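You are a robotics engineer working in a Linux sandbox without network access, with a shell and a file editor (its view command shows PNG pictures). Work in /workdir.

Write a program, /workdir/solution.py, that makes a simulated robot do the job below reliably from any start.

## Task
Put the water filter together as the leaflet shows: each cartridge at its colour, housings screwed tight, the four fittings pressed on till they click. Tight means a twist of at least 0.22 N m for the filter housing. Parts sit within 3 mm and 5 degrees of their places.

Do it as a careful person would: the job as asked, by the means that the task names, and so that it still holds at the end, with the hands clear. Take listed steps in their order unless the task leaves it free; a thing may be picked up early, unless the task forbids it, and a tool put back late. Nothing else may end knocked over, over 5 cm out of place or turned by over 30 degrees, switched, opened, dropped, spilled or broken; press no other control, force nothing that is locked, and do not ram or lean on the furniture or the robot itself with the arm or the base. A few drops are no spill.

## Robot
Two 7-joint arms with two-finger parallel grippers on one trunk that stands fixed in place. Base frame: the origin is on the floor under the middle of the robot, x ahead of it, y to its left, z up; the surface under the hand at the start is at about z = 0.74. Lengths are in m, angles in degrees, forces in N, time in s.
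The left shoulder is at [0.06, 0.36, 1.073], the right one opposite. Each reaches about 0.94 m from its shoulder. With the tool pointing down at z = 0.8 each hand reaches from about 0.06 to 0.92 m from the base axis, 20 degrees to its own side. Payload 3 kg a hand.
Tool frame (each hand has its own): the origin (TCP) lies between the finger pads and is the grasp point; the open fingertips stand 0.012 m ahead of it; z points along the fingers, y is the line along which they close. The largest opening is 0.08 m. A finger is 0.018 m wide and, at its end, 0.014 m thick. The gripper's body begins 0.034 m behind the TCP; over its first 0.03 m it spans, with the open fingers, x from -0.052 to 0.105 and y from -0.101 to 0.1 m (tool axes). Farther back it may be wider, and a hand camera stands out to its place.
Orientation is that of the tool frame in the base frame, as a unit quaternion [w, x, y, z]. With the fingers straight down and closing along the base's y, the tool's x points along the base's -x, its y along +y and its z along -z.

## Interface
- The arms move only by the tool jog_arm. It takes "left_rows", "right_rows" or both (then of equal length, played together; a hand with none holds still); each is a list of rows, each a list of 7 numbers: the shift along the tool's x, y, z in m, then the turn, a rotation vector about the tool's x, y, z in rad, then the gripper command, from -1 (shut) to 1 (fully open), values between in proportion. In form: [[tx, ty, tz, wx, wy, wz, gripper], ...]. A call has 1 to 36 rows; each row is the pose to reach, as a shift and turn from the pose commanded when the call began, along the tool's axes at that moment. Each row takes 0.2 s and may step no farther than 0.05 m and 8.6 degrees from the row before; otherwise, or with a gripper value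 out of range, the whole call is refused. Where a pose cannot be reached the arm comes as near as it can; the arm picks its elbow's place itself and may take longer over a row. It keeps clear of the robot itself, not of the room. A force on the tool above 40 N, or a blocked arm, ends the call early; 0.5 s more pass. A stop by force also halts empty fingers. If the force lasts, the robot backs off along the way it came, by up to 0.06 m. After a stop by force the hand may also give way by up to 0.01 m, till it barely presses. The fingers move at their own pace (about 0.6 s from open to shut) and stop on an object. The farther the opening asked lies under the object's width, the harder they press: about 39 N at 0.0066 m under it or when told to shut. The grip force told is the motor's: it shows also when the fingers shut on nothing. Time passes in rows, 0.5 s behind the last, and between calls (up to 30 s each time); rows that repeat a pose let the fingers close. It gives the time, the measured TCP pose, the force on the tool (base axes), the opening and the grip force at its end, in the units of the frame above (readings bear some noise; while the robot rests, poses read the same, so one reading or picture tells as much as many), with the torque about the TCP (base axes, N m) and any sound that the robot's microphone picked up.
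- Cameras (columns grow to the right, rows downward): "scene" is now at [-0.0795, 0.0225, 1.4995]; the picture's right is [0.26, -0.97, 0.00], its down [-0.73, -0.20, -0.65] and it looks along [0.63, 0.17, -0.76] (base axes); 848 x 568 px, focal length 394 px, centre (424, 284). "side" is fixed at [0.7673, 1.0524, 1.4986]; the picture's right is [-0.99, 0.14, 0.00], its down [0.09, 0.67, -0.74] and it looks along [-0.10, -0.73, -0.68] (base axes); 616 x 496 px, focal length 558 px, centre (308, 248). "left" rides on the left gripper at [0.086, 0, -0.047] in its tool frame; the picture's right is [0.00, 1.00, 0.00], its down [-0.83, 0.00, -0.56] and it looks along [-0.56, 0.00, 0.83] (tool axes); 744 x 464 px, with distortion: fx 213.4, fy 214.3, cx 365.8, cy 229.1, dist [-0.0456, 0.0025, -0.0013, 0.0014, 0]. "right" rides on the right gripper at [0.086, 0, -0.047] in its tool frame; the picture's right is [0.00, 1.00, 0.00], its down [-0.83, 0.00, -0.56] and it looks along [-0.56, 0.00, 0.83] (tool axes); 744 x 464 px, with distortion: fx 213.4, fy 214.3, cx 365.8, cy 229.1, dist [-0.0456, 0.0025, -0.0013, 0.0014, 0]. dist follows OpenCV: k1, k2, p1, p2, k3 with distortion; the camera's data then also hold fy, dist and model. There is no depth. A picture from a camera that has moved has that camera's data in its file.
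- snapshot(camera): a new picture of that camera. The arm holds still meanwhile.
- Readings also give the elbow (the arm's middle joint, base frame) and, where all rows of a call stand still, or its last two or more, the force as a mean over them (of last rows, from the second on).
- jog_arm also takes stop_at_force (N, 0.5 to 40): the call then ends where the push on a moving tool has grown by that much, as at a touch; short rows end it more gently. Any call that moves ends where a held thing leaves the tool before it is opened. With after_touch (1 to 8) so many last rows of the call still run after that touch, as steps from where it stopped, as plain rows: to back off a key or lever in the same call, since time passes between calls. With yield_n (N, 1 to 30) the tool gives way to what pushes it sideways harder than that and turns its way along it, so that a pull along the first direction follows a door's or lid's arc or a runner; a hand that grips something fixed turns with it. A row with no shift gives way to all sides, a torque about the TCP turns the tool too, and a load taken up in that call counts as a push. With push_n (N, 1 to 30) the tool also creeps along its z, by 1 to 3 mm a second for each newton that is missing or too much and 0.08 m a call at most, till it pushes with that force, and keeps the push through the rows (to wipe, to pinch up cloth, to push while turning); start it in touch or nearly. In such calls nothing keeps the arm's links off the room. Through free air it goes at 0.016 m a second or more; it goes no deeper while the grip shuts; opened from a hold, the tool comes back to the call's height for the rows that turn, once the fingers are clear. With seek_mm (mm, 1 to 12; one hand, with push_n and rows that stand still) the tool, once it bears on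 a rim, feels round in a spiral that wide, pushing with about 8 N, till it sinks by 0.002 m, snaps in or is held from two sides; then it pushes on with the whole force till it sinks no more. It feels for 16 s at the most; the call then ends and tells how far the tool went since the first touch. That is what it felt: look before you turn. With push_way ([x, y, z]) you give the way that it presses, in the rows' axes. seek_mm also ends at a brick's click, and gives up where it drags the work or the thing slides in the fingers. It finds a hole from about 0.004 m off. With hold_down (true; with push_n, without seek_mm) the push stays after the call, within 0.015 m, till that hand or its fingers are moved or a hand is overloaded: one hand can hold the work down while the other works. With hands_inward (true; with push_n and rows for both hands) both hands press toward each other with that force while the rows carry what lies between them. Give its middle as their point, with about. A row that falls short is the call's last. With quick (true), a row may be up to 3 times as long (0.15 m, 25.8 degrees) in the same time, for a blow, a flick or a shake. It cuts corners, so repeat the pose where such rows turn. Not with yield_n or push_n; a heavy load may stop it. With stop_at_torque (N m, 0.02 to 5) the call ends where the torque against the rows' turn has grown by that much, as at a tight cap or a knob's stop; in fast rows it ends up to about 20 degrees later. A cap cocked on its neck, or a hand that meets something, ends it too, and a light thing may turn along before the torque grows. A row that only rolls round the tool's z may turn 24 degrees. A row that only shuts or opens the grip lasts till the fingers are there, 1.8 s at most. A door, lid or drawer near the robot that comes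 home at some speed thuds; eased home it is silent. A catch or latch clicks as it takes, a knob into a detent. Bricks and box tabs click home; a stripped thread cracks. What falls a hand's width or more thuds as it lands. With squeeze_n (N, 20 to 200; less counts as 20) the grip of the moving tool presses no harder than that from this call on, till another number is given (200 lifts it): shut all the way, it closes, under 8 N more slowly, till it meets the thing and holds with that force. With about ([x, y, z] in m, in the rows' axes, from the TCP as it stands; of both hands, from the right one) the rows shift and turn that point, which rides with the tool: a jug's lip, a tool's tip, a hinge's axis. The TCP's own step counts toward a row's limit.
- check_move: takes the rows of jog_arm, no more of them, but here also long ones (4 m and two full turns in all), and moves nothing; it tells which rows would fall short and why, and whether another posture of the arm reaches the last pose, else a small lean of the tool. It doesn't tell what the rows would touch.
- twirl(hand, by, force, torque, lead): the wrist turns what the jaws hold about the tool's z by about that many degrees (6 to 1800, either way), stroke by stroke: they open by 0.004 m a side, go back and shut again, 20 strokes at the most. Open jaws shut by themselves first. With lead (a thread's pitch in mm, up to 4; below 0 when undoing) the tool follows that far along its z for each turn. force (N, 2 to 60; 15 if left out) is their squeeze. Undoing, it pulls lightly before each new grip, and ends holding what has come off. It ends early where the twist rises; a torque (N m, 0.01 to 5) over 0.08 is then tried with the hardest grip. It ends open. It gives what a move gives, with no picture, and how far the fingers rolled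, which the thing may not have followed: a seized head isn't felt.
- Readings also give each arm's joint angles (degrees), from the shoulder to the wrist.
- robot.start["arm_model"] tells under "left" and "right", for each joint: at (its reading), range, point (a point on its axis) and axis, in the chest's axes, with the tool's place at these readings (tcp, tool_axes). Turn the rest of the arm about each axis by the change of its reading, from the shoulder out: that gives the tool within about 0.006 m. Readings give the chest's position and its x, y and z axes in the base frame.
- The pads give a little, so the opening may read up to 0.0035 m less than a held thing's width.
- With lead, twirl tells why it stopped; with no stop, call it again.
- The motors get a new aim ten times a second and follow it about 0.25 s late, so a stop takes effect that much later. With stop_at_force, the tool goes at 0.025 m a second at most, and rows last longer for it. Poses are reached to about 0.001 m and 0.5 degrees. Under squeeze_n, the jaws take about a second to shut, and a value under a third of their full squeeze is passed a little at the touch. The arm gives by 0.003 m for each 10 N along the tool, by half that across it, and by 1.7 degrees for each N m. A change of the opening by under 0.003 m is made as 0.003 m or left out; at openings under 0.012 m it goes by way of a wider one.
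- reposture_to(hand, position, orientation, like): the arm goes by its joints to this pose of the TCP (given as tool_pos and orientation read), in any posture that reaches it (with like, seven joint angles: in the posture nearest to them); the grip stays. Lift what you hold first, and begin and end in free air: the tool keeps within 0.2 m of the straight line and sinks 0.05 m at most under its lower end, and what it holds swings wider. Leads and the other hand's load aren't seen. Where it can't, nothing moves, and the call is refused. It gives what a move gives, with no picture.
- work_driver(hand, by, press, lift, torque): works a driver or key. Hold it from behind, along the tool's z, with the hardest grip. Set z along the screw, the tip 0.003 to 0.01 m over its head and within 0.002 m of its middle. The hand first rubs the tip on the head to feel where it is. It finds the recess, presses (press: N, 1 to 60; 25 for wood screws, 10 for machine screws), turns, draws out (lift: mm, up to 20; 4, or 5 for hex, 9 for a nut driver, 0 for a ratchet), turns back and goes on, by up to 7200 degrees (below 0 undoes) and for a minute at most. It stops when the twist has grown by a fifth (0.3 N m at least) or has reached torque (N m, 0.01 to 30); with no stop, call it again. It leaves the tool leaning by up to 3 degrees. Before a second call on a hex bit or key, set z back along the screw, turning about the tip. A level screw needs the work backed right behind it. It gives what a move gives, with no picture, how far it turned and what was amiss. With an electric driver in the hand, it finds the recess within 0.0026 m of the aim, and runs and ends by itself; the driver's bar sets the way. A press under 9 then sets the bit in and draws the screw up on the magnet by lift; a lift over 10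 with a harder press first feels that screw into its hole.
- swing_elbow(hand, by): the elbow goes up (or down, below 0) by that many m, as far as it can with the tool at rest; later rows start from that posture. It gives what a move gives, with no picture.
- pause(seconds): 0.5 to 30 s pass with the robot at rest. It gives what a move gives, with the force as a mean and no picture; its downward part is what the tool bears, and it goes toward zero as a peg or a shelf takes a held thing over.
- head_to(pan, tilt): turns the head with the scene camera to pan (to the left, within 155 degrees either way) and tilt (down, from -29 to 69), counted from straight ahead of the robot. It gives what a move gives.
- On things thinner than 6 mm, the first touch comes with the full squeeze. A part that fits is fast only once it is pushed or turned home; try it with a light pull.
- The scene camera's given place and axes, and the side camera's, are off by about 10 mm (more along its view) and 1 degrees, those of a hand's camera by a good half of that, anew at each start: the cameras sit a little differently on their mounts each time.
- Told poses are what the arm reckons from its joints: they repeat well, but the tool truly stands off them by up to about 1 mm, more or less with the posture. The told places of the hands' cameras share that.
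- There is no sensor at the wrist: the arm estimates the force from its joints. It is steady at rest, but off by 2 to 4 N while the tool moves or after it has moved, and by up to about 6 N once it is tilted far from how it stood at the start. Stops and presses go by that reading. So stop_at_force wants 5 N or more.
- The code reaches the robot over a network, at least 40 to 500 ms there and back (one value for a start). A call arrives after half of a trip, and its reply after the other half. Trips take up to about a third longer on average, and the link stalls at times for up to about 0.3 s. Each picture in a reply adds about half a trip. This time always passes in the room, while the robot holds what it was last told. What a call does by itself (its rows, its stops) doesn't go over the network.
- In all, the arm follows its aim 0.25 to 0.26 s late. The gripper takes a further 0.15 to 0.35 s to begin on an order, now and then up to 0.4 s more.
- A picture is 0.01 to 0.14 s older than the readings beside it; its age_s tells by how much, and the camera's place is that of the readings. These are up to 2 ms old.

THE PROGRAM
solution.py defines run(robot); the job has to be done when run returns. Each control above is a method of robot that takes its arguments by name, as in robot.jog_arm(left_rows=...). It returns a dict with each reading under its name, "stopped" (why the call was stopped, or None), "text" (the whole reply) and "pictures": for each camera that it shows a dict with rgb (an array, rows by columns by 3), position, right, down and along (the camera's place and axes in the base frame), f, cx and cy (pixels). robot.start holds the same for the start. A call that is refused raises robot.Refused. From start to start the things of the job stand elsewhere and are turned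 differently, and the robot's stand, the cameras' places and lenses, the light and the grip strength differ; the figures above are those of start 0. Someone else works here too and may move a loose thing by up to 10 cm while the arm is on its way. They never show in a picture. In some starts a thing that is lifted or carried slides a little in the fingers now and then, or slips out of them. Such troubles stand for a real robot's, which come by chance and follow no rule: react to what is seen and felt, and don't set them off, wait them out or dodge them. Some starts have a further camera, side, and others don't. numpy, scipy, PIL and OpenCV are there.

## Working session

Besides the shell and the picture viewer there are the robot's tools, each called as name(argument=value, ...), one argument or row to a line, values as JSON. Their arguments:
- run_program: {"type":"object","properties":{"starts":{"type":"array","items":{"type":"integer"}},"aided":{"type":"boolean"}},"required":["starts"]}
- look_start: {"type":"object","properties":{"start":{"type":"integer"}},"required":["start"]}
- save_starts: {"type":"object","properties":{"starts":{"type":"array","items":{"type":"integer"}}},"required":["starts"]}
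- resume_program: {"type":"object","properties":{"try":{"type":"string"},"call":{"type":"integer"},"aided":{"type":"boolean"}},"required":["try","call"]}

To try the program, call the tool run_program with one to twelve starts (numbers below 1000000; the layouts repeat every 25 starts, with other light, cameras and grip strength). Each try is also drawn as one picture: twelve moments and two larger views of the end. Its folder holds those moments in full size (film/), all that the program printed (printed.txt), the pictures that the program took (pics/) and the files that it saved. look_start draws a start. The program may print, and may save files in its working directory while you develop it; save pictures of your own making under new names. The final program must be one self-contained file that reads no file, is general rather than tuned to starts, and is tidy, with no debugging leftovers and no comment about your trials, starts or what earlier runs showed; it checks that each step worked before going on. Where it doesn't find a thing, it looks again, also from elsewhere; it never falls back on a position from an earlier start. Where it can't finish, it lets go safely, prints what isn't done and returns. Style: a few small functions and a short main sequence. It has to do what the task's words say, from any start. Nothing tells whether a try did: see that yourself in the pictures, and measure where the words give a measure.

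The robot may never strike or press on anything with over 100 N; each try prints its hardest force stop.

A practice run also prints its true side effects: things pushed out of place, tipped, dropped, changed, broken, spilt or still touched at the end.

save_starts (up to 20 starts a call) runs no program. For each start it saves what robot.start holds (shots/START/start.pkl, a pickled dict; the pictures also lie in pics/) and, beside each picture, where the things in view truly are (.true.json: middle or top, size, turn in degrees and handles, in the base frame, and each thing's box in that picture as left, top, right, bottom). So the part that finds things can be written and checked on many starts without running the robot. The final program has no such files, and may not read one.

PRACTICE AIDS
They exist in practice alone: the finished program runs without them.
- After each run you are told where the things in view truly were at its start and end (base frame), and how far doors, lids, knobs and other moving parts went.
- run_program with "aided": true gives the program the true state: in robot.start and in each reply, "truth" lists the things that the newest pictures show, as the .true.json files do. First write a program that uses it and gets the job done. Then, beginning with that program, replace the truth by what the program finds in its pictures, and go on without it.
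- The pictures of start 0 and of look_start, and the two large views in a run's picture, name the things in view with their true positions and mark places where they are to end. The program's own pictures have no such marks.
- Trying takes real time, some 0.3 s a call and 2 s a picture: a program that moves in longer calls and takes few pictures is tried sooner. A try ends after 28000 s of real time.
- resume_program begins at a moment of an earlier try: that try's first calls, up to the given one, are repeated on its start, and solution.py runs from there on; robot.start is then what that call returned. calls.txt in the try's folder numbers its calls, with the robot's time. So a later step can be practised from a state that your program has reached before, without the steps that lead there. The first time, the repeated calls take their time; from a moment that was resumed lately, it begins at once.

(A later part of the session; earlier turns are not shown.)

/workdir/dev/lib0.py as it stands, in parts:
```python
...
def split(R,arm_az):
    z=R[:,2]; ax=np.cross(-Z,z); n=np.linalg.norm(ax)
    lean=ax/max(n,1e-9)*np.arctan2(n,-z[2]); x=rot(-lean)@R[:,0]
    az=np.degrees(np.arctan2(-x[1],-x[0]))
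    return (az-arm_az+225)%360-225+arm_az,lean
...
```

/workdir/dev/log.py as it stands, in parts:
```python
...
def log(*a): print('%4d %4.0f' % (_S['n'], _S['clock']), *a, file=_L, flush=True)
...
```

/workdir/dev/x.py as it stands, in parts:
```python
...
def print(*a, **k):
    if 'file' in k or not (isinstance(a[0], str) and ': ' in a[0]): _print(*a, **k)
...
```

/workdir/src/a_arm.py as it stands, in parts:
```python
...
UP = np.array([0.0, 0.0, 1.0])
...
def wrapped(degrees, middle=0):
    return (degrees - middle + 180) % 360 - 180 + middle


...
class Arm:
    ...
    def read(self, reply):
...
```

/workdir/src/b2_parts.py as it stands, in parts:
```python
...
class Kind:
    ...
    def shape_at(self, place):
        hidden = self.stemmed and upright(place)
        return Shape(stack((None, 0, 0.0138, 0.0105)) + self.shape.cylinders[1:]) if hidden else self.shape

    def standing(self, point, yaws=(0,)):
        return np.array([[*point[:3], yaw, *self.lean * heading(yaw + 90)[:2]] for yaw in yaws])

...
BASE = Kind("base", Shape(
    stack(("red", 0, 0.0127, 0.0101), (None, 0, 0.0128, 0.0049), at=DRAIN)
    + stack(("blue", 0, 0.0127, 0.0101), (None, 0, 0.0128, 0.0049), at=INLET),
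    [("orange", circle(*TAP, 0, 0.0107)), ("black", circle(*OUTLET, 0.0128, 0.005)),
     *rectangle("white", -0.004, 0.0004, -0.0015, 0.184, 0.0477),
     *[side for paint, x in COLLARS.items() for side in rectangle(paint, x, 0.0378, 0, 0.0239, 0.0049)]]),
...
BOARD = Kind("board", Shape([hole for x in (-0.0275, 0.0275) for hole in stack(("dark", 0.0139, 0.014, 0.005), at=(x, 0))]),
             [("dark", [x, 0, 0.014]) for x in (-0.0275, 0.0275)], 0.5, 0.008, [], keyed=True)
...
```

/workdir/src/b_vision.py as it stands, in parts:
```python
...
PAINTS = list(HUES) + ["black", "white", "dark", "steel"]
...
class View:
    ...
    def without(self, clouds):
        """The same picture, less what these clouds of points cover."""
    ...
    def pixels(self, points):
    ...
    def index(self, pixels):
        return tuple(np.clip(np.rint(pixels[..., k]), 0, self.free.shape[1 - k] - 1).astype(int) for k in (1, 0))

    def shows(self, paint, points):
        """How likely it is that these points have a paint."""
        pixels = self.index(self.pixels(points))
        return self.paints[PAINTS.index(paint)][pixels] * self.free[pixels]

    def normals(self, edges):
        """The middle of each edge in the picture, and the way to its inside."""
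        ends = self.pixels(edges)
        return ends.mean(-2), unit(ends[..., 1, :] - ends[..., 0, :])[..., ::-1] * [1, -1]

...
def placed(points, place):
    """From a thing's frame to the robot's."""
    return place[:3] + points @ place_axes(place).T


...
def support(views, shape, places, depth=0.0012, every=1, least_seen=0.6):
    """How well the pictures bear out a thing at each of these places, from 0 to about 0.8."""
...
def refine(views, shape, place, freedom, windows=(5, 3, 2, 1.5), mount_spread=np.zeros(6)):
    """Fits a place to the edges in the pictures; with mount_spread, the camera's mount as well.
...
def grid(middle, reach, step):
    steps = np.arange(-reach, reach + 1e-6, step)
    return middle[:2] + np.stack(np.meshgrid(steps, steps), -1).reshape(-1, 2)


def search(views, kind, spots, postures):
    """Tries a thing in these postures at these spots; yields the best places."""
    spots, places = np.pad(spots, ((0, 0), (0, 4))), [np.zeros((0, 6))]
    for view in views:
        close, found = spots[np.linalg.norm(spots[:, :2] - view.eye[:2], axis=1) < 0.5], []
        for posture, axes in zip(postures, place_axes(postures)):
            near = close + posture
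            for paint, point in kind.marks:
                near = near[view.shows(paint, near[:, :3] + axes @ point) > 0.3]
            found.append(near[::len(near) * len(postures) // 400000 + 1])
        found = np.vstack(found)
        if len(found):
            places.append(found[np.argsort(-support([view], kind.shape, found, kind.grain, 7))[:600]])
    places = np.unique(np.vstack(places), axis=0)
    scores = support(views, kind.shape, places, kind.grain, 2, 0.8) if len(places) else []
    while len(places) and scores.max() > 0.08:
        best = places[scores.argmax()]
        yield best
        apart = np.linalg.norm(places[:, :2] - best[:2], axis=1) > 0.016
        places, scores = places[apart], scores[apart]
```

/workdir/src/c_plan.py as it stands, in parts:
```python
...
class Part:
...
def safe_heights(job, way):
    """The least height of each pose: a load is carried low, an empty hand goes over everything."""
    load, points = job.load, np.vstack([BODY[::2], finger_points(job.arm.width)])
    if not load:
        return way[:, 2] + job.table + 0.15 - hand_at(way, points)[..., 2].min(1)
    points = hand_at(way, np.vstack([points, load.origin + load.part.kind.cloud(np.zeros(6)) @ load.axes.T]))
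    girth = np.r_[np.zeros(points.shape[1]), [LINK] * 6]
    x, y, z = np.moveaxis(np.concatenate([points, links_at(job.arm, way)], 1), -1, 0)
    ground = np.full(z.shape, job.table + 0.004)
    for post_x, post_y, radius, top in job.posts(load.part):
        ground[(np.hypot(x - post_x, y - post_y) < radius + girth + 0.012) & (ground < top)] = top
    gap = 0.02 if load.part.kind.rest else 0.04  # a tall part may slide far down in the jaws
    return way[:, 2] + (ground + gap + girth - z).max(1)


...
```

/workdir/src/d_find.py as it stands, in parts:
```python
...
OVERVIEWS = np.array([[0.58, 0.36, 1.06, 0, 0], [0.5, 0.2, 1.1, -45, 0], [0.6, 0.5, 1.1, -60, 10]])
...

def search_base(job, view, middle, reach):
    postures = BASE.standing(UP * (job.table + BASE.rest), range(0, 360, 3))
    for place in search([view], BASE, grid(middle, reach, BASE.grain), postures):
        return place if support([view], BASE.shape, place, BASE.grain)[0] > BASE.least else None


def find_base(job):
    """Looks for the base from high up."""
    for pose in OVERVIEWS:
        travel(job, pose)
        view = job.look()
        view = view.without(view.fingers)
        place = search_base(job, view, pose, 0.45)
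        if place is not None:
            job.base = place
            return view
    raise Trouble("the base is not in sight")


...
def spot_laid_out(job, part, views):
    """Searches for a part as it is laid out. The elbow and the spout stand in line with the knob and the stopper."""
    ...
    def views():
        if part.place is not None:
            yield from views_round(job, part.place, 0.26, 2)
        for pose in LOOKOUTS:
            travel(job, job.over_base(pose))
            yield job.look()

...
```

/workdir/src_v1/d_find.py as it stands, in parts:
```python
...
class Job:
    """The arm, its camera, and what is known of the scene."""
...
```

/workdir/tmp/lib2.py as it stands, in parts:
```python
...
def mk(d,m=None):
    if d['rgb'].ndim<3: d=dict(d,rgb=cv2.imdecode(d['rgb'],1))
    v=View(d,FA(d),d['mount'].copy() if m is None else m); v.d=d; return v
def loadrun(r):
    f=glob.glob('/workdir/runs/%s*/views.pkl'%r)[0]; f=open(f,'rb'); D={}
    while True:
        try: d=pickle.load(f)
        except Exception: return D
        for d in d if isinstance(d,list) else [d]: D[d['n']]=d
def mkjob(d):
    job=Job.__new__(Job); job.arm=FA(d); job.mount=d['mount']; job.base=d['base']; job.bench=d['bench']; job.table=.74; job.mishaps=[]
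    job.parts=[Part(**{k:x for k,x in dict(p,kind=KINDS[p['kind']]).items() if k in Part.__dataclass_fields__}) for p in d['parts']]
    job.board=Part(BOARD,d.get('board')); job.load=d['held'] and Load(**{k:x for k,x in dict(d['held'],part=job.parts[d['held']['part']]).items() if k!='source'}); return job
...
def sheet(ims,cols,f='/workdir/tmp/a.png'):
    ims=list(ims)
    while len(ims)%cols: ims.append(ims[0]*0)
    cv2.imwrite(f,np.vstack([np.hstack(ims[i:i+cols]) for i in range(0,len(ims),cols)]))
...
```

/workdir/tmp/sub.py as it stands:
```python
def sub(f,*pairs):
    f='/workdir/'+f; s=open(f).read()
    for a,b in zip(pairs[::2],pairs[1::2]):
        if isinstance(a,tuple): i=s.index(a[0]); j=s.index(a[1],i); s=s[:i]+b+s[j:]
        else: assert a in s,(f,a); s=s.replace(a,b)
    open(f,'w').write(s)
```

```bash
cd /workdir && cat dev/log.py dev/drop.py dev/x.py mk.sh lg.sh lf.sh tmp/sum2.py tmp/t3.py tmp/lib2.py tmp/sub.py tmp/v.py; ls runs; ls runs/051* | head -40
```

```text
# ================= development logging (not part of the final program)
import pickle, functools, traceback, time
np.set_printoptions(precision=4, suppress=True, linewidth=200)
_L = open('log.txt', 'w'); _V = open('views.pkl', 'wb'); _S = dict(n=0, snaps=[], truth=None, job=None, clock=0, seen={}, part=None)
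def log(*a): print('%4d %4.0f' % (_S['n'], _S['clock']), *a, file=_L, flush=True)
def r3(x, k=3): return np.round(np.asarray(x, float), k).tolist()
def pl(p): return '[%.4f %.4f %.4f %.0f %.0f %.0f]' % tuple(p)
class _R:
    def __init__(s, r): s.r, s.start, s.Refused = r, r.start, r.Refused
    def __getattr__(s, k):
        def f(**kw):
            o = getattr(s.r, k)(**kw); _S['n'] += 1; _S['clock'] = o.get('clock', _S['clock']); _S['last'] = o
            h = [l for l in o.get('text', '').splitlines() if l.startswith('heard')]
            st = (o.get('stopped') or '').split('hand): ')[-1]
            if h or (st and not ('stop_at_force' in kw and 'changed' in st) and 'torque' not in st): log('  !!', {a: b for a, b in kw.items() if 'rows' not in a}, st[:40], h, r3(o.get('left_tool_pos', [])), o.get('left_ft_force'), o.get('left_gripper_width'))
            return o
        return f
NAMES = {'seal': 'housing seal', 'housing': 'filter housing', 'yellow cartridge': 'sediment', 'black cartridge': 'carbon', 'green cartridge': 'mineral', 'base': 'filter base'}
CEN = {'elbow': [.0055, 0, .018], 'spout': [.0165, 0, .054], 'base': [-.004, 0, -.009], 'seal': [0, 0, 0], 'housing': [0, 0, .054], 'stopper': [0, 0, .0135], 'knob': [0, 0, .0095]}
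def true_of(kind, p):
    T = [t for t in _S['truth'] or [] if NAMES.get(kind.name, kind.name) in t['name']]
    if not T: return ''
    c = placed(np.array(CEN.get(kind.name, [0, 0, .045])), p)
    t = min(T, key=lambda t: np.linalg.norm(t['centre'] - c))
    return 'err %s%s tilt %s' % (r3((c - t['centre']) * 1000, 1), ' yaw %.1f' % wrapped(p[3] - t['yaw'] - (180 if kind is BASE else 270)) if kind.keyed else '', t['tilt'])
_look = Job.look
def _look2(job):
    v = _look(job); o = _S['last']; _S['job'] = job; _S['truth'] = o.get('truth'); v.n = _S['n']; P = _S['part']
    pickle.dump(dict(o['pictures']['left'], rgb=cv2.imencode('.png', o['pictures']['left']['rgb'])[1], board=job.board.place, n=_S['n'], tool=(job.arm.position, job.arm.axes), w=job.arm.width, truth=o.get('truth'), mount=job.mount.copy(), base=job.base, bench=job.bench, part=P and P.kind.name,
                            place=P and P.place, load=job.load.place(job.arm) if job.load else None,
                            parts=[dict(vars(p), kind=p.kind.name) for p in job.parts], held=job.load and dict(vars(job.load), part=job.parts.index(job.load.part))), _V); _V.flush()
    for t in o.get('truth') or []:
        old = _S['seen'].setdefault(t['name'], [])
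        if not any(np.linalg.norm(np.array(t['centre']) - c) < .004 for c in old):
            if len(old) >= (3 if 'housing' in t['name'] else 1) and not (P and P.touched and not P.lost and NAMES.get(P.kind.name, P.kind.name) in t['name']):
                log('MOVED', t['name'], t['centre'], t['yaw'], t['tilt'], 'from', min(old, key=lambda c: np.linalg.norm(np.array(t['centre']) - c)))
            old.append(t['centre'])
    return v
Job.look = _look2
def wrap(name, after=None, before=None):
    f = globals()[name]
    @functools.wraps(f)
    def g(*a, **k):
        if before: before(*a, **k)
        t = time.process_time(); r = f(*a, **k); _S['dt'] = time.process_time() - t
        if after: after(r, *a, **k)
        return r
    globals()[name] = g
    for k in FITTERS:
        if FITTERS[k] is f: FITTERS[k] = g
def _sup(views, kind, p, **k): return r3([support([v.without(v.fingers)], kind.shape_at(p), p, **k)[0] for v in views][-3:], 2)
wrap('calibrate', lambda r, job: log('calibrated', job.mount, pl(job.base), true_of(BASE, job.base), _sup(r, BASE, job.base)))
def _sight(r, job, part, views, guesses, any_posture=False):
    p = part.place if r else guesses[0] if len(guesses) else None
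    if p is None: return log('  sight', part.kind.name, 'NONE')
    if part.kind.rest or part is _S['part'] or not r or not _S['part']: log('  sight', part.kind.name, 'ok' if r else 'NO', pl(p), _sup(views, part.kind, p), true_of(part.kind, p) if part.kind is not BOARD else '')
wrap('sight', _sight)
wrap('follow_spout', lambda r, job, part, v, port: log('  spout', r, port, pl(part.place), _sup([v], SPOUT, part.place), true_of(SPOUT, part.place)))
wrap('sight_base', lambda r, job, v: log('  base', 'ok' if r else 'SHIFTED', r3(job.base[:4], 4), _sup([uncovered(job, v)], BASE, job.base, least_seen=.3), true_of(BASE, job.base)))
wrap('plan', lambda r, job, part: log('  plan', r3(r.grip), 'pick', r3(r.pick(part)[3:], 0), r.spot is not None and pl(r.spot), 'swing %.0f' % r.pick_turn if part.kind.keyed else '', '%.0fs' % _S['dt']))
wrap('press', lambda r, arm, pose, force, *a: log('  press', force, 'left %.1f' % (r * 1000)))
wrap('feel', lambda r, arm, home, *a: log('  felt NOTHING') if r is None else np.abs(r - home).max() > 1e-5 and log('  felt at', r3([1000 * (r - home)[:3] @ heading(home[3] + t) for t in (0, 90)], 1)))
wrap('caught', lambda r, job, part: r and log('CAUGHT', part.seat))
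_untw = Arm.untwist
def _untw2(arm): log('UNTWIST', arm.joints); _untw(arm); log('   now', arm.joints, r3(arm.pose))
Arm.untwist = _untw2
_play0 = Arm.play
def _play1(arm, poses, **k):
    _play0(arm, poses, **k); _S['jm'] = np.maximum(_S.get('jm', 0), np.abs(arm.joints))
    if arm.short: log('SHORT', traceback.extract_stack()[-5].name, traceback.extract_stack()[-6].name, r3(arm.pose, 2), 'for', r3(poses[-1], 2), r3(arm.joints, 0), [l for l in _S['last']['text'].splitlines() if 'out of reach' in l][0].split('can: ')[-1].replace(' (1 is at the shoulder)', '')[-90:])
Arm.play = _play1
wrap('plan_nudge', lambda r, job, part: log('  NUDGE', r3(r[0]), r3((r[1] - r[0])[:2]), '%.0fs' % _S['dt']))
wrap('bore_shown', lambda r, job, end: log('  bore %.2f' % r))
wrap('in_port', lambda r, job, part, v: r and log('  IN PORT', pl(part.place), true_of(part.kind, part.place)))
wrap('survey', None, lambda *a: log('SURVEY'))
wrap('take', lambda r, job, part, way: log('  taken', job.load.width, job.arm.width, 'dz %.1f' % (1000 * (job.load.origin - in_hand(way.grip)[0])[2])))
wrap('tighten', lambda r, *a: log('  tight', r, _S.pop('turn', 0)))
wrap('sight_seal', lambda r, job, part: log('  ring', r3((r - job.seat(part))[:3] * 1000, 1), r3(r[4:], 0), true_of(SEAL, r)))
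wrap('sight_load', lambda r, job, v: log('  load', 'ok' if r else 'SLID', _S['before'], job.arm.width, '' if r else pl(job.load.place(job.arm)) + true_of(job.load.part.kind, job.load.place(job.arm))),
     lambda job, v: _S.update(before=(r3(support([v], job.load.part.kind.shape, job.load.place(job.arm), least_seen=.4), 2), true_of(job.load.part.kind, job.load.place(job.arm)))))
wrap('hunt', lambda r, job, part: log('  found', pl(part.place), '%.0fs' % _S['dt']), lambda job, part: log('HUNT', part.kind.name))
wrap('back_off', None, lambda job, part: log('TROUBLE', traceback.format_exc().splitlines()[-1][:70]))
wrap('find_base', None, lambda job: log('FIND BASE'))
wrap('install', None, lambda job, part: (_S.update(part=part), log('=====', part.kind.name, part.seat, r3(_S.pop('jm', [0] * 7)[:5:2], 0))))
_install = install
def install(job, part):
    if part.kind.name.split()[-1] in SKIP: return
    try: _install(job, part)
    except Trouble as t: log('GIVEN UP', t); print(part.kind.name, t); part.lost = True; GO_ON or _raise(t)
SKIP = (); GO_ON = False
def _raise(t): raise t
_move = Arm.move
def _move2(arm, *g, **k):
    a = arm.pose; r = _move(arm, *g, **k)
    if 'push_n' in k: _S['turn'] = round(_S.get('turn', 0) + wrapped(a[3] - arm.pose[3]))
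    if 'push_n' in k and (k['spin'] < 50 or not r): log('  stroke %.1f z %.4f' % (wrapped(a[3] - arm.pose[3]), arm.position[2]), r, _S['last']['left_ft_torque'][2])
    return r
Arm.move = _move2
_run = run
def restore(robot, d):
    job = Job(robot); job.mount[:] = d['mount']; job.base, job.bench = np.array(d['base']), np.array(d['bench']); job.board.place = None if d.get('board') is None else np.array(d['board']); K = {k.name: k for k, _ in sum(LEAFLET,[])}
    job.parts = [Part(**{k: K[x] if k == 'kind' else np.array(x) if k in ('place', 'home') and x is not None else x for k, x in p.items() if k != 'dropped'}) for p in d['parts']]
    if d['held']: job.load = Load(**{k: job.parts[x] if k == 'part' else x if k == 'width' else np.array(x) for k, x in d['held'].items()})
    job.arm.jaws = -1 if d['held'] else job.arm.width / .04 - 1
    return job
def run(robot):
    try: _run(_R(robot))
    except Exception: log(traceback.format_exc()); print(traceback.format_exc()[-200:])
    if _S['job']: print('fitted', sum(p.fitted for p in _S['job'].parts))


# ---- dev only: lets parts fall on purpose to try the recovery
_rng = None; _align = align; _play = Arm.play
def align(job, part, way):
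    global _rng
    _rng = _rng or np.random.default_rng(int(abs(job.bench[0]) * 1e7) + SEED)
    if not hasattr(part, 'dropped'):
        part.dropped = _rng.random() < DROP.get(part.kind.name.split()[-1], 0)
        _S['drop'] = int(_rng.integers(1, 30 if part.kind is SEAL else 45)) if part.dropped else None
    try: r = _align(job, part, way)
    except Trouble: _S['drop'] = None; raise
    if _S.get('drop'): _S['drop'] = 1; job.arm.go(job.arm.pose)
    return r
def _play2(arm, poses, **k):
    n = _S.get('drop')
    if n and n > len(poses): _S['drop'] = n - len(poses)
    elif n:
        _S['drop'] = None; poses = (list(poses) + [poses[-1]] * 4)[:n + 4]
        rows = [arm.row(p) for p in poses]
        for row in rows[n - 1:]: row[6] = (arm.width + .012) / .04 - 1
        arm.read(arm.robot.jog_arm(left_rows=rows)); arm.aim, arm.aim_axes = arm.position, arm.axes
        _play(arm, [arm.pose]); log('DROPPED at', r3(arm.position)); arm.stopped = 'emulated: left the tool'; return
    _play(arm, poses, **k)
Arm.play = _play2
GO_ON = True; SEED = 2
DROP = {'housing': .06, 'stopper': .25, 'elbow': .2, 'knob': .35, 'spout': .7}
_print = print
def print(*a, **k):
    if 'file' in k or not (isinstance(a[0], str) and ': ' in a[0]): _print(*a, **k)
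class Enough(Exception): pass
_inst2 = install; _look3 = Job.look
def install(job, part):
    _S['t0'] = _S['clock']
    try: _inst2(job, part)
    except Enough:
        log('GIVEN UP time'); print(part.kind.name, 'took too long'); _S['t0'] = _S['clock']; back_off(job, part)
def _look4(job):
    if _S['clock'] - _S.get('t0', 0) > 560: raise Enough()
    return _look3(job)
Job.look = _look4
#!/bin/bash
cd /workdir; cat src/a_arm.py src/b_vision.py src/b2_parts.py src/c_plan.py src/d_find.py src/e_steps.py "$@" > solution.py; python -c "import ast;ast.parse(open('solution.py').read())"; wc -l solution.py
#!/bin/bash
sed -E 's/np.int64//g; s/, / /g; s/ +/ /g; s/stop_at_//; s/cartridge/cart/' /workdir/runs/$1*/log.txt | cut -c1-${2:-150}
#!/bin/bash
# condensed log from a section on: lf.sh RUN PATTERN [width]
./lg.sh $1 ${3:-160} | awk -v p="$2" '$0~p{f=1} f' | awk '/ press [85] /{if(s=="") s=$1" touch:"; s=s" "($4==8?"*":"")$NF; next} {if(s!=""){print s}; s=""; print} END{if(s!="")print s}' | grep -v 'MOVED.*board'
import sys,glob,re
for f in sorted(glob.glob('/workdir/runs/%s*/log.txt'%sys.argv[1])):
    secs=re.split(r'\n(?= *\d+ +\d+ =====)',open(f).read())[1:]; out=[]
    for s in secs:
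        L=s.splitlines(); name=re.search(r'===== (.*?) \[',L[0])[1].split()[-1]; n0,t0=map(int,L[0].split()[:2]); t1=int([l for l in L if re.match(r' *\d+ +\d+ ',l)][-1].split()[1])
        ev=''.join(c for l in L for k,c in (('DROPPED','D'),('left the tool; ','R'),('HUNT','h'),('NUDGE','n'),('  taken','t'),('felt NOTHING','f'),('TROUBLE','!'),('GIVEN UP','X'),('SURVEY','S')) if k in l)
        if ev not in('t','tt'): out.append('%s@%d %ds %s'%(name,n0,t1-t0,ev))
    print(f.split('/')[-2][4:],' | '.join(out))
exec(open('/workdir/tmp/lib2.py').read())
D=loadrun('051_start90')
for (n,d),pose in zip(D.items(),OVERVIEWS):
    v=mk(d); job=mkjob(d); v=v.without(v.fingers)
    print(n,search_base(job,v,pose,.45),pose_of(*d['tool']))
    for g in itertools.islice(search([v],BASE,grid(pose,.45,BASE.grain),BASE.standing(UP*.774,range(0,360,3))),3): print('  ',g,support([v],BASE.shape,g,BASE.grain))
import pickle,glob,time,sys,os,json
os.environ['OPENBLAS_NUM_THREADS']='1'
exec(''.join(open(f).read() for f in sorted(glob.glob('/workdir/src/*.py'),key=lambda f:f.replace('b2','bz'))))
np.set_printoptions(precision=4,suppress=True,linewidth=170)
KINDS={k.name:k for k,_ in sum(LEAFLET,[])}
class FA:
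    def __init__(s,d): s.position,s.axes=d['tool']; s.width=d['w']; s.shoulder=np.array([.06,.36,1.073]); s.aim,s.aim_axes=s.position,s.axes
    unwound=Arm.unwound; pose=Arm.pose
def mk(d,m=None):
    if d['rgb'].ndim<3: d=dict(d,rgb=cv2.imdecode(d['rgb'],1))
    v=View(d,FA(d),d['mount'].copy() if m is None else m); v.d=d; return v
def loadrun(r):
    f=glob.glob('/workdir/runs/%s*/views.pkl'%r)[0]; f=open(f,'rb'); D={}
    while True:
        try: d=pickle.load(f)
        except Exception: return D
        for d in d if isinstance(d,list) else [d]: D[d['n']]=d
def mkjob(d):
    job=Job.__new__(Job); job.arm=FA(d); job.mount=d['mount']; job.base=d['base']; job.bench=d['bench']; job.table=.74; job.mishaps=[]
    job.parts=[Part(**{k:x for k,x in dict(p,kind=KINDS[p['kind']]).items() if k in Part.__dataclass_fields__}) for p in d['parts']]
    job.board=Part(BOARD,d.get('board')); job.load=d['held'] and Load(**{k:x for k,x in dict(d['held'],part=job.parts[d['held']['part']]).items() if k!='source'}); return job
def draw(v,items,k=3,crop=None,size=130):
    im=cv2.resize((v.rgb*(.6+.4*v.free[...,None])).astype(np.uint8)[...,::-1],None,fx=k,fy=k,interpolation=cv2.INTER_CUBIC)
    for o,p in items:
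        e,pt=o.outline((v.eye-p[:3])@place_axes(p)); e=placed(e,p); mid,inw=v.normals(e); f,ok=v.trace(e,pt,1.5)
        for q,n,g in zip(mid,inw,ok):
            P=lambda q:tuple(np.round((q+.5)*k-.5).astype(int).clip(-9999,9999).tolist())
            cv2.circle(im,P(q),1,(0,255,0) if g.any() else (255,0,255),-1)
    if crop is not None:
        c=(v.pixels(np.array(crop))*k).astype(int); s=int(size*k)//2; im=np.pad(im,((s,s),(s,s),(0,0))); c=np.clip(c,0,np.array(im.shape[1::-1])-2*s); im=im[c[1]:c[1]+2*s,c[0]:c[0]+2*s]
    return im[::-1,::-1].copy()
def sheet(ims,cols,f='/workdir/tmp/a.png'):
    ims=list(ims)
    while len(ims)%cols: ims.append(ims[0]*0)
    cv2.imwrite(f,np.vstack([np.hstack(ims[i:i+cols]) for i in range(0,len(ims),cols)]))
def layout(s):
    T={}
    for f in glob.glob(f'/workdir/shots/{s}/pics/*.true.json'):
        for t in json.load(open(f))['things']: T[(t['name'],tuple(t['centre']))]=t
    T=list(T.values()); job=Job.__new__(Job); job.arm=FA(dict(tool=(np.array([.5,.4,1.]),tool_axes(np.zeros(5))),w=.08)); job.table=.74; job.load=None; job.mishaps=[]
    b=[t for t in T if t['name']=='filter base'][0]; job.base=job.bench=np.array([*(b['centre'][:2]+.004*heading(b['yaw']+180)[:2]),.774,b['yaw']+180,0,0])
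    N={'seal':'housing seal','housing':'filter housing','yellow cartridge':'sediment','black cartridge':'carbon','green cartridge':'mineral'}
    job.parts=[]
    for k,_ in sum(LEAFLET,[]):
        t=[t for t in T if N.get(k.name,k.name) in t['name']][0]; T.remove(t); yaw=wrapped(t['yaw']+270) if k.keyed else 0
        p=np.array([*(t['centre'][:2]-{'elbow':.0055,'spout':.0165}.get(k.name,0)*heading(yaw)[:2]),.74+k.rest,yaw,0,0]); p=k.standing(p,[yaw])[0]; p[:2]-=.0056*heading(yaw)[:2]*(k is SPOUT); job.parts.append(Part(k,p,p))
    st,el=[q.place for q in job.parts if q.kind in(STOPPER,ELBOW)]; job.board=Part(BOARD,np.r_[(st+el)[:2]/2,.748,bearing(el-st),0,0])
    return job
def sub(f,*pairs):
    f='/workdir/'+f; s=open(f).read()
    for a,b in zip(pairs[::2],pairs[1::2]):
        if isinstance(a,tuple): i=s.index(a[0]); j=s.index(a[1],i); s=s[:i]+b+s[j:]
        else: assert a in s,(f,a); s=s.replace(a,b)
    open(f,'w').write(s)
exec(open('/workdir/tmp/lib2.py').read())
r=sys.argv[1]; D=loadrun(r); ims=[]
for n in map(int,sys.argv[2:]):
    n=min(D,key=lambda k:abs(k-n)); d=D[n]; v=mk(d); k=KINDS[d['part']]; p=d['load'] if d['load'] is not None else d['place']
    ims.append(draw(v,[],2,k.cloud(p).mean(0),210)); print(n,p,pose_of(*d['tool']),d['w'])
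sheet(ims,3)
003_start3
004_start3
005_start3
006_start3
007_start3
008_start3
009_start3
010_start3
011_start3
011_start4
011_start5
012_start3
013_start3
014_start3
015_start3
016_start3
017_start3
018_start13
019_start25
019_start26
020_start27
020_start29
020_start31
020_start32
020_start34
020_start37
020_start38
020_start39
020_start41
020_start46
021_start3
022_start3
023_start3
024_start3
025_start0
025_start14
025_start21
025_start4
026_start14
027_start14
028_start14
029_start21
030_start14
031_start0
031_start14
031_start21
031_start4
032_start0
032_start14
032_start21
032_start4
032_start7
032_start9
033_start7
034_start14
035_start14
036_start14
037_start0
037_start23
037_start30
037_start36
037_start7
037_start9
038_start26
038_start27
038_start28
038_start33
038_start35
038_start37
038_start40
038_start42
039_start28
040_start28
041_start28
042_start33
043_start33
044_start54
044_start56
044_start58
044_start63
044_start64
044_start66
044_start68
044_start69
044_start70
044_start71
044_start72
044_start74
045_start72
046_start72
047_start72
048_start69
049_start64
050_start75
050_start77
050_start78
050_start79
050_start80
050_start81
050_start82
050_start83
050_start84
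050_start85
050_start86
051_start87
051_start88
051_start89
051_start90
051_start91
051_start93
051_start94
051_start95
051_start96
051_start97
051_start98
runs/051_start87:
calls.txt
film
film.png
log.txt
pics
printed.txt
solution.py
views.pkl

runs/051_start88:
calls.txt
film
film.png
log.txt
pics
printed.txt
solution.py
views.pkl

runs/051_start89:
calls.txt
film
film.png
log.txt
pics
printed.txt
solution.py
views.pkl

runs/051_start90:
calls.txt
film
film.png
log.txt
pics
printed.txt
solution.py
views.pkl
```

```bash
cd /workdir && cp -r src src_v5 && python - <<'E'
exec(open('tmp/sub.py').read())
sub('src/c_plan.py','job.table + 0.15 - hand_at','job.table + 0.17 - hand_at')
E
time python tmp/t3.py; ./lg.sh 051_start90; python - <<'E'
exec(open('/workdir/tmp/lib2.py').read())
D=loadrun('051_start90')
ims=[]
for n,d in D.items():
    v=mk(d); ims.append(v.rgb.astype(np.uint8)[...,::-1])
    print([ (t['centre'],t['yaw']) for t in d['truth'] if t['name']=='filter base'])
sheet(ims,2)
E
```

```text
5 None [0.5804 0.3601 1.06   0.3438 0.    ]
   [ 0.682  0.252  0.774 45.     0.     0.   ] [0.1116]
   [ 0.718  0.225  0.774 45.     0.     0.   ] [0.0751]
8 None [  0.4997   0.2006   1.0999 -45.0282  -0.1058]
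   [ 0.716  0.221  0.774 42.     0.     0.   ] [0.0786]
11 None [  0.5999   0.5      1.0996 -59.8528  10.3187]
 2 5 FIND BASE
[([0.683, 0.261, 0.765], -136.0)]
[([0.683, 0.261, 0.765], -136.0)]
[([0.683, 0.261, 0.765], -136.0)]
real	0m4.073s
user	0m4.003s
sys	0m0.068s
```

View /workdir/tmp/a.png

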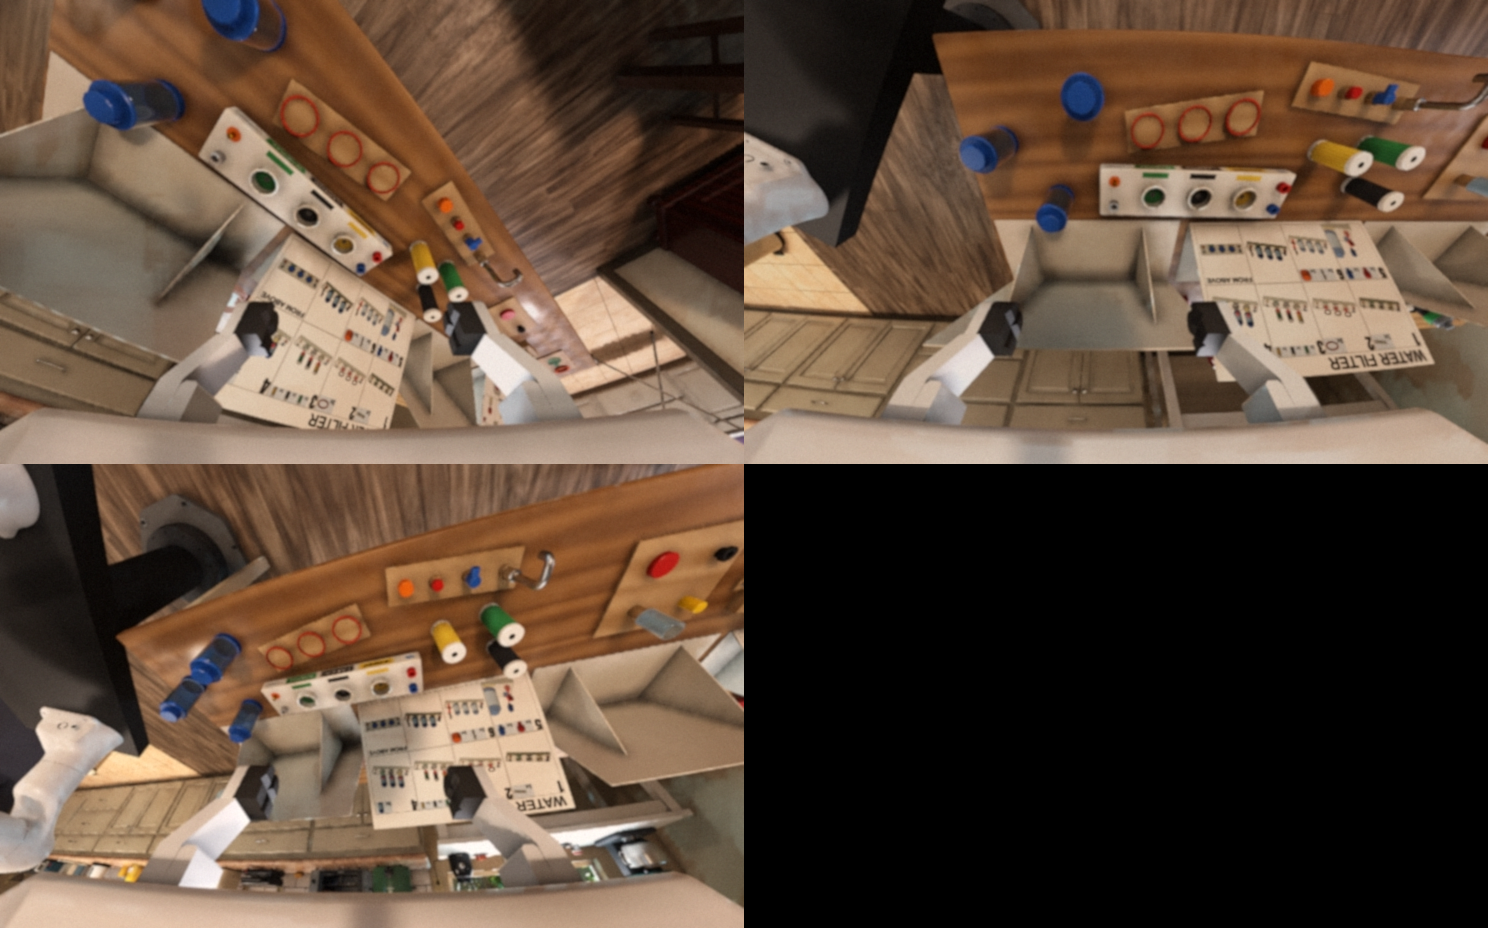

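```bash
cd /workdir && python - <<'E'
exec(open('/workdir/tmp/lib2.py').read())
D=loadrun('051_start90')
ims=[]
for n,d in list(D.items())[:2]:
    v=mk(d); 
    c=v.pixels(np.array([.683,.261,.774])).astype(int)
    sl=np.s_[max(c[1]-100,0):max(c[1]-100,0)+200,c[0]-120:c[0]+120]
    ims.append(cv2.resize(v.rgb[sl].astype(np.uint8)[...,::-1],None,fx=1.5,fy=1.5))
    for p in ('yellow','green','black','white'):
        ims.append(cv2.resize(np.repeat((v.paints[PAINTS.index(p)][sl]*255).astype(np.uint8)[...,None],3,-1),None,fx=1.5,fy=1.5))
    rgb=cv2.GaussianBlur(v.rgb,(0,0),.7)
    hues=lambda image:-np.diff(np.log(image + 0.04), axis=-1)
    sample = rgb[::4, ::4].reshape(-1, 3)
    sample = sample[np.linalg.norm(hues(sample / 255) - 0.05, axis=-1) < 0.2]
    white = np.median(sample[sample[:, 1] >= np.percentile(sample[:, 1], 75)], 0); print(white,len(sample))
    q=v.pixels(placed(np.array([[.04,-.03,0],[.088,.0378,0],[-.088,.0378,0],[0,.0378,0]]),np.array([.686,.264,.774,44,0,0]))).astype(int)
    for x,y in q: print(rgb[y,x],hues(rgb[y,x]/white))
sheet(ims,5)
E
```

```text
[209.699  182.0434 156.5522] 9484
[181.5546 154.5273 128.7555] [0.0189 0.0302]
[209.588  170.9562 121.1108] [0.0598 0.1851]
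[139.2645 139.9016 107.6361] [-0.1382  0.1055]
[165.2189 145.1778 125.2624] [-0.0115 -0.0031]
[201.7918 178.9481 159.2367] 9589
[175.2037 149.6623 125.5916] [0.0357 0.0559]
[200.0132 164.9543 109.4063] [0.0697 0.2798]
[ 95.4303 108.8867  70.8379] [-0.2345  0.2908]
[117.2494 101.8786  85.5224] [0.0191 0.0544]
```

View /workdir/tmp/a.png

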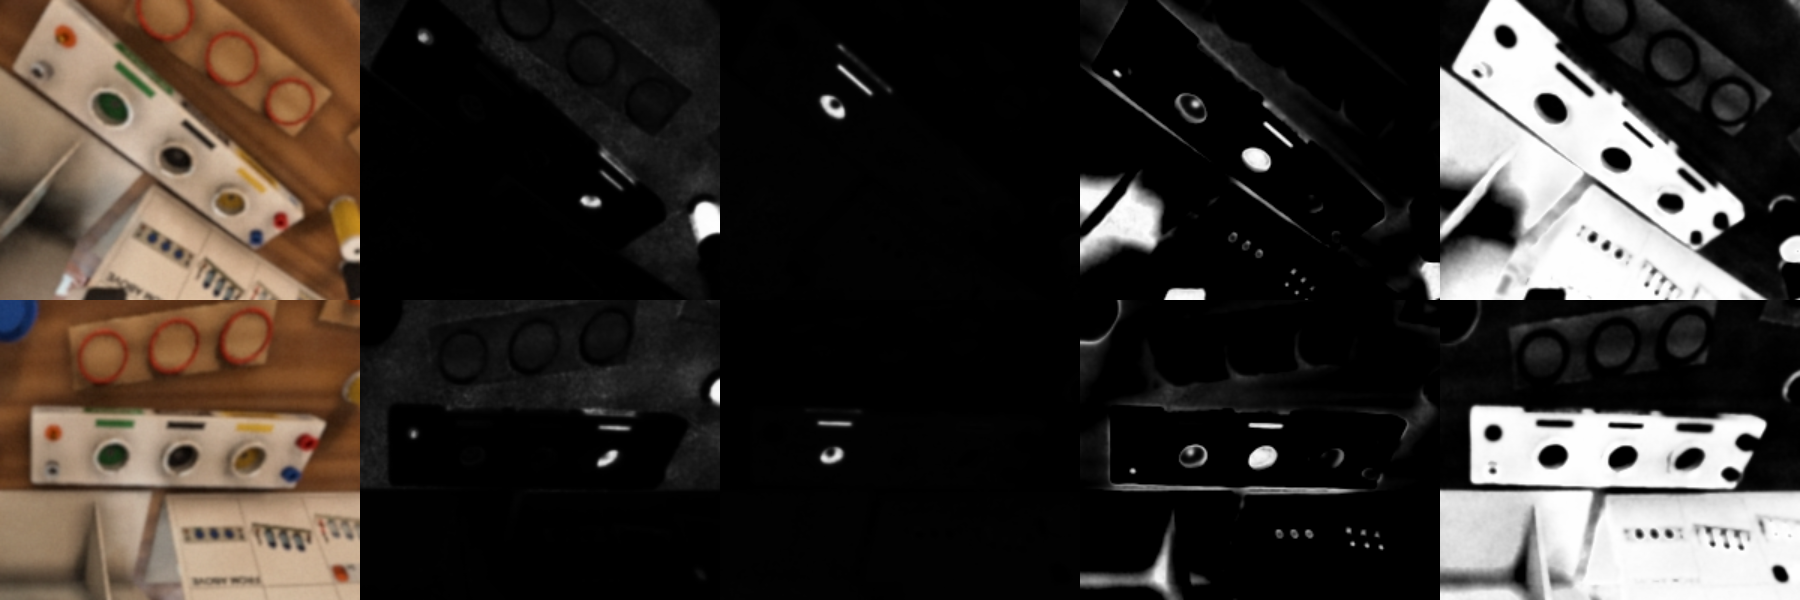

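```bash
cd /workdir && python - <<'E'
exec(open('tmp/sub.py').read())
sub('src/b_vision.py',
('    def shows(self, paint, points):','    def normals('),
'''    def shows(self, paint, points, blot=1):
        """How likely it is that these points have a paint, anywhere in a blot of so many pixels."""
        pixels = self.index(self.pixels(points))
        return cv2.dilate(self.paints[PAINTS.index(paint)], np.ones((blot, blot)))[pixels] * self.free[pixels]

''',
'near[:, :3] + axes @ point) > 0.3]','near[:, :3] + axes @ point, 3) > 0.3]')
sub('src/d_find.py',
('def search_base(','def find_base('),
'''def search_base(job, view, middle, reach):
    postures = BASE.standing(UP * (job.table + BASE.rest), range(0, 360, 2))
    places = [refine([view], BASE.shape, guess, [0.005, 0.005, 0, 2, 0, 0], (5, 3, 2))
              for guess in itertools.islice(search([view], BASE, grid(middle, reach, BASE.grain), postures), 4)]
    scores = [support([view], BASE.shape, place, BASE.grain)[0] for place in places]
    return places[np.argmax(scores)] if max(scores, default=0) > BASE.least else None


''')
E
cat > tmp/t4.py <<'E'
exec(open('/workdir/tmp/lib2.py').read())
def first(f,k=1):
    f=open(f,'rb'); out=[]
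    while len(out)<k:
        try: d=pickle.load(f)
        except Exception: break
        out+= d if isinstance(d,list) else [d]
    return out[:k]
seen=set()
for f in sorted(glob.glob('/workdir/runs/0[345]*/views.pkl'))[::-1]:
    s=f.split('/')[-2][4:]
    ds=first(f)
    if s in seen or not ds or ds[0]['n']>8 or 'truth' not in ds[0] or not ds[0]['truth']: continue
    seen.add(s); d=ds[0]; T=[t for t in d['truth'] if t['name']=='filter base'][0]; o=[]
    if d['rgb'].ndim<3: d['rgb']=cv2.imdecode(d['rgb'],1)
    for b in (0,1.2):
        v=mk(dict(d,rgb=cv2.GaussianBlur(d['rgb'],(0,0),b) if b else d['rgb']),np.zeros(6)); v=v.without(v.fingers)
        job=Job.__new__(Job); job.table=.74; t=time.time(); p=search_base(job,v,OVERVIEWS[0],.45)
        o.append('NONE' if p is None else '%.2f e%.0f y%.0f %.0fs'%(support([v],BASE.shape,p,BASE.grain)[0],1000*np.linalg.norm(p[:2]-T['centre'][:2]),wrapped(p[3]-T['yaw']-180),time.time()-t))
    print(s[5:],' | '.join(o),flush=True)
E
timeout 550 python tmp/t4.py | paste - - -
```

```text
98 0.49 e6 y0 1s | 0.29 e6 y0 1s	97 0.51 e3 y1 1s | 0.32 e4 y1 1s	96 0.44 e6 y1 1s | 0.26 e6 y1 1s
95 0.47 e15 y0 1s | 0.39 e15 y0 1s	94 0.35 e10 y0 1s | 0.19 e9 y0 1s	93 0.33 e2 y-1 1s | 0.18 e2 y-1 1s
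91 0.54 e3 y-0 1s | 0.36 e3 y-0 1s	90 0.27 e6 y-0 1s | NONE	89 0.48 e8 y0 1s | 0.29 e8 y0 1s
88 0.55 e2 y-0 1s | 0.32 e2 y-0 1s	87 0.47 e15 y-0 1s | 0.32 e15 y-0 1s	86 0.35 e6 y0 1s | 0.21 e6 y0 1s
85 0.49 e3 y-1 1s | 0.30 e3 y-1 1s	84 0.44 e7 y-1 1s | 0.29 e7 y-1 1s	83 0.43 e6 y0 1s | 0.21 e6 y0 1s
82 0.59 e4 y0 1s | 0.43 e4 y0 1s	81 0.51 e9 y-0 1s | 0.29 e9 y-0 1s	80 0.45 e12 y-1 1s | 0.32 e12 y-1 1s
79 0.40 e11 y-1 1s | 0.22 e11 y-1 1s	78 0.47 e8 y0 1s | 0.29 e8 y0 1s	77 0.39 e12 y-0 1s | 0.24 e12 y-0 1s
75 0.52 e10 y-1 1s | 0.32 e9 y-1 1s	64 NONE | NONE	72 0.45 e10 y-1 1s | 0.43 e10 y-1 1s
74 0.35 e10 y1 1s | 0.21 e11 y1 1s	71 0.52 e10 y-0 1s | 0.37 e10 y-0 1s	70 0.50 e9 y-1 1s | 0.38 e9 y-1 1s
69 0.37 e6 y0 1s | 0.22 e4 y0 1s	68 0.43 e7 y0 1s | 0.31 e7 y0 1s	66 0.36 e3 y1 1s | 0.19 e4 y1 1s
63 0.51 e6 y-1 1s | 0.29 e6 y-1 1s	58 0.56 e5 y-0 1s | 0.33 e5 y-0 1s	56 0.40 e3 y1 1s | 0.28 e3 y0 1s
54 0.50 e2 y-0 1s | 0.31 e1 y-0 1s	42 0.58 e14 y-0 1s | 0.34 e14 y-0 1s	40 0.42 e2 y0 1s | 0.31 e2 y0 1s
37 0.39 e1 y-0 1s | 0.25 e1 y-0 1s	35 0.38 e4 y1 1s | 0.23 e4 y1 1s	33 0.46 e8 y-0 1s | 0.29 e8 y-1 1s
28 0.50 e10 y0 1s | 0.35 e10 y-0 1s	27 0.46 e12 y-1 1s | 0.31 e12 y-1 1s	26 0.46 e8 y0 1s | 0.30 e8 y0 1s
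9 0.29 e6 y-0 1s | NONE	7 0.43 e7 y-0 1s | 0.26 e7 y-0 1s	36 0.34 e13 y0 1s | 0.18 e13 y0 1s
30 0.54 e4 y1 1s | 0.35 e4 y1 1s	23 0.46 e8 y0 1s | 0.30 e8 y1 1s	0 0.53 e7 y0 1s | 0.30 e7 y0 1s
14 0.47 e4 y1 1s | 0.46 e4 y1 1s	21 0.45 e9 y0 1s | 0.31 e9 y0 1s	4 0.41 e7 y-0 1s | 0.29 e7 y-0 1s
```

```bash
cd /workdir && grep -n "blot\|0.17 - hand_at" src/*.py | head; cat > tmp/t5.py <<'E'
exec(open('/workdir/tmp/lib2.py').read())
N={'seal':'housing seal','housing':'filter housing','yellow cartridge':'sediment','black cartridge':'carbon','green cartridge':'mineral'}
def first(f):
    f=open(f,'rb'); out=[]
    while True:
        try: d=pickle.load(f)
        except Exception: break
        if d['part']: return out,d
        out.append(d)
    return out,None
b=float(sys.argv[1])
for r in sys.argv[2:]:
    ds,nxt=first(glob.glob('/workdir/runs/%s*/views.pkl'%r)[0])
    job=mkjob(nxt); job.load=None; job.base=job.bench; ref=[p.place for p in job.parts]; kinds=[p.kind for p in job.parts]
    job.parts=[Part(k) for k in kinds]; job.board=Part(BOARD); views=[]
    for d in ds:
        im=cv2.imdecode(d['rgb'],1); views.append(mk(dict(d,rgb=cv2.GaussianBlur(im,(0,0),b) if b else im),job.mount))
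    t=time.time(); o=['base %.2f'%min(support([v.without(v.fingers)],BASE.shape,job.base)[0] for v in views[:4])]
    for p in sorted(job.parts,key=lambda p:p.kind.keyed):
        ok=spot_laid_out(job,p,views)
        o.append(p.kind.name[:3]+(' NO' if not ok else ' %.2f/%.1f'%(max(support([v.without(v.fingers)],p.kind.shape_at(p.place),p.place)[0] for v in views),1000*min(np.linalg.norm((p.place-q)[:2]) for q,k in zip(ref,kinds) if k is p.kind))))
    print(r[9:],len(views),' '.join(o),'%.0fs'%(time.time()-t),flush=True)
E
(timeout 500 python tmp/t5.py 0 051_start87 051_start93 051_start94 050_start86 044_start66 044_start74 > tmp/o1.txt &
timeout 500 python tmp/t5.py 1.0 051_start87 051_start93 051_start94 050_start86 044_start66 044_start74 > tmp/o2.txt; wait); sleep 5; cat tmp/o1.txt; echo; cat tmp/o2.txt
```

```text
src/b_vision.py:78:    def shows(self, paint, points, blot=1):
src/b_vision.py:79:        """How likely it is that these points have a paint, anywhere in a blot of so many pixels."""
src/b_vision.py:81:        return cv2.dilate(self.paints[PAINTS.index(paint)], np.ones((blot, blot)))[pixels] * self.free[pixels]
src/c_plan.py:297:        return way[:, 2] + job.table + 0.17 - hand_at(way, points)[..., 2].min(1)
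87 7 base 0.39 sea 0.73/0.0 sea 0.72/0.0 sea 0.70/0.0 gre 0.44/0.0 yel 0.49/0.0 bla 0.62/0.0 hou 0.34/0.0 hou 0.32/0.0 hou 0.31/0.0 sto 0.54/0.0 kno 0.73/0.0 elb 0.43/0.0 spo 0.20/0.0 8s
93 7 base 0.28 sea 0.73/0.0 sea 0.73/0.0 sea 0.71/0.0 gre 0.46/0.0 yel 0.48/0.0 bla 0.61/0.0 hou 0.32/0.0 hou 0.30/0.0 hou 0.25/0.0 sto 0.75/0.0 kno 0.72/0.0 elb 0.32/0.0 spo 0.13/0.0 9s
94 7 base 0.29 sea 0.63/0.0 sea 0.63/0.0 sea 0.59/0.0 gre 0.32/0.0 yel 0.48/0.0 bla 0.59/0.0 hou 0.33/0.0 hou 0.31/0.0 hou 0.29/0.0 sto 0.56/0.0 kno 0.68/0.0 elb 0.33/0.0 spo 0.15/0.0 8s
86 7 base 0.28 sea 0.64/0.0 sea 0.63/0.0 sea 0.63/0.1 gre 0.43/0.0 yel 0.46/0.0 bla 0.52/0.1 hou 0.28/0.0 hou 0.25/0.0 hou 0.21/0.0 sto 0.53/0.0 kno 0.63/0.0 elb 0.33/0.0 spo 0.17/0.1 8s
66 7 base 0.36 sea 0.73/0.0 sea 0.70/0.0 sea 0.70/0.1 gre 0.58/0.0 yel 0.45/0.0 bla 0.56/0.0 hou 0.33/0.0 hou 0.33/0.0 hou 0.29/0.0 sto 0.63/0.0 kno 0.62/0.0 elb 0.38/0.0 spo 0.18/0.0 8s
74 7 base 0.40 sea 0.75/0.0 sea 0.73/0.0 sea 0.72/0.0 gre 0.50/0.0 yel 0.58/0.0 bla 0.57/0.0 hou 0.45/0.0 hou 0.37/0.0 hou 0.33/0.0 sto 0.47/2.2 kno 0.68/0.0 elb 0.43/0.1 spo 0.17/0.1 7s

87 7 base 0.24 sea 0.63/0.3 sea 0.61/0.1 sea 0.59/0.3 gre 0.33/0.2 yel 0.43/0.0 bla 0.50/0.0 hou 0.27/0.1 hou 0.26/1.1 hou 0.24/0.2 sto 0.48/0.3 kno 0.64/0.1 elb 0.32/0.1 spo 0.17/0.2 8s
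93 7 base 0.19 sea 0.63/0.1 sea 0.60/0.3 sea 0.60/0.1 gre 0.37/0.3 yel 0.40/0.0 bla 0.50/0.1 hou 0.26/0.2 hou 0.24/0.2 hou 0.20/0.0 sto 0.65/0.1 kno 0.65/0.0 elb 0.27/0.2 spo 0.13/0.2 8s
94 7 base 0.18 sea 0.54/0.2 sea 0.53/0.1 sea 0.49/0.3 gre 0.26/0.2 yel 0.41/0.0 bla 0.51/0.1 hou 0.27/0.1 hou 0.26/0.1 hou 0.24/0.0 sto 0.50/0.0 kno 0.59/0.1 elb 0.26/0.2 spo 0.13/0.2 8s
86 7 base 0.19 sea 0.54/0.2 sea 0.53/0.4 sea 0.51/0.2 gre 0.35/0.1 yel 0.40/0.1 bla 0.46/0.1 hou 0.23/0.1 hou 0.22/0.2 hou 0.16/0.1 sto 0.48/0.2 kno 0.60/0.2 elb 0.27/0.4 spo 0.14/0.5 8s
66 7 base 0.23 sea 0.62/0.2 sea 0.61/0.3 sea 0.60/0.5 gre 0.47/0.1 yel 0.40/0.1 bla 0.46/0.1 hou 0.26/0.1 hou 0.26/0.0 hou 0.24/0.0 sto 0.53/0.3 kno 0.54/0.3 elb 0.30/0.0 spo 0.17/0.1 8s
74 7 base 0.27 sea 0.66/0.2 sea 0.66/0.3 sea 0.66/0.3 gre 0.38/0.3 yel 0.49/0.2 bla 0.50/0.1 hou 0.33/0.1 hou 0.30/0.2 hou 0.28/0.2 sto 0.46/1.8 kno 0.59/0.1 elb 0.40/0.2 spo 0.18/0.2 7s
```

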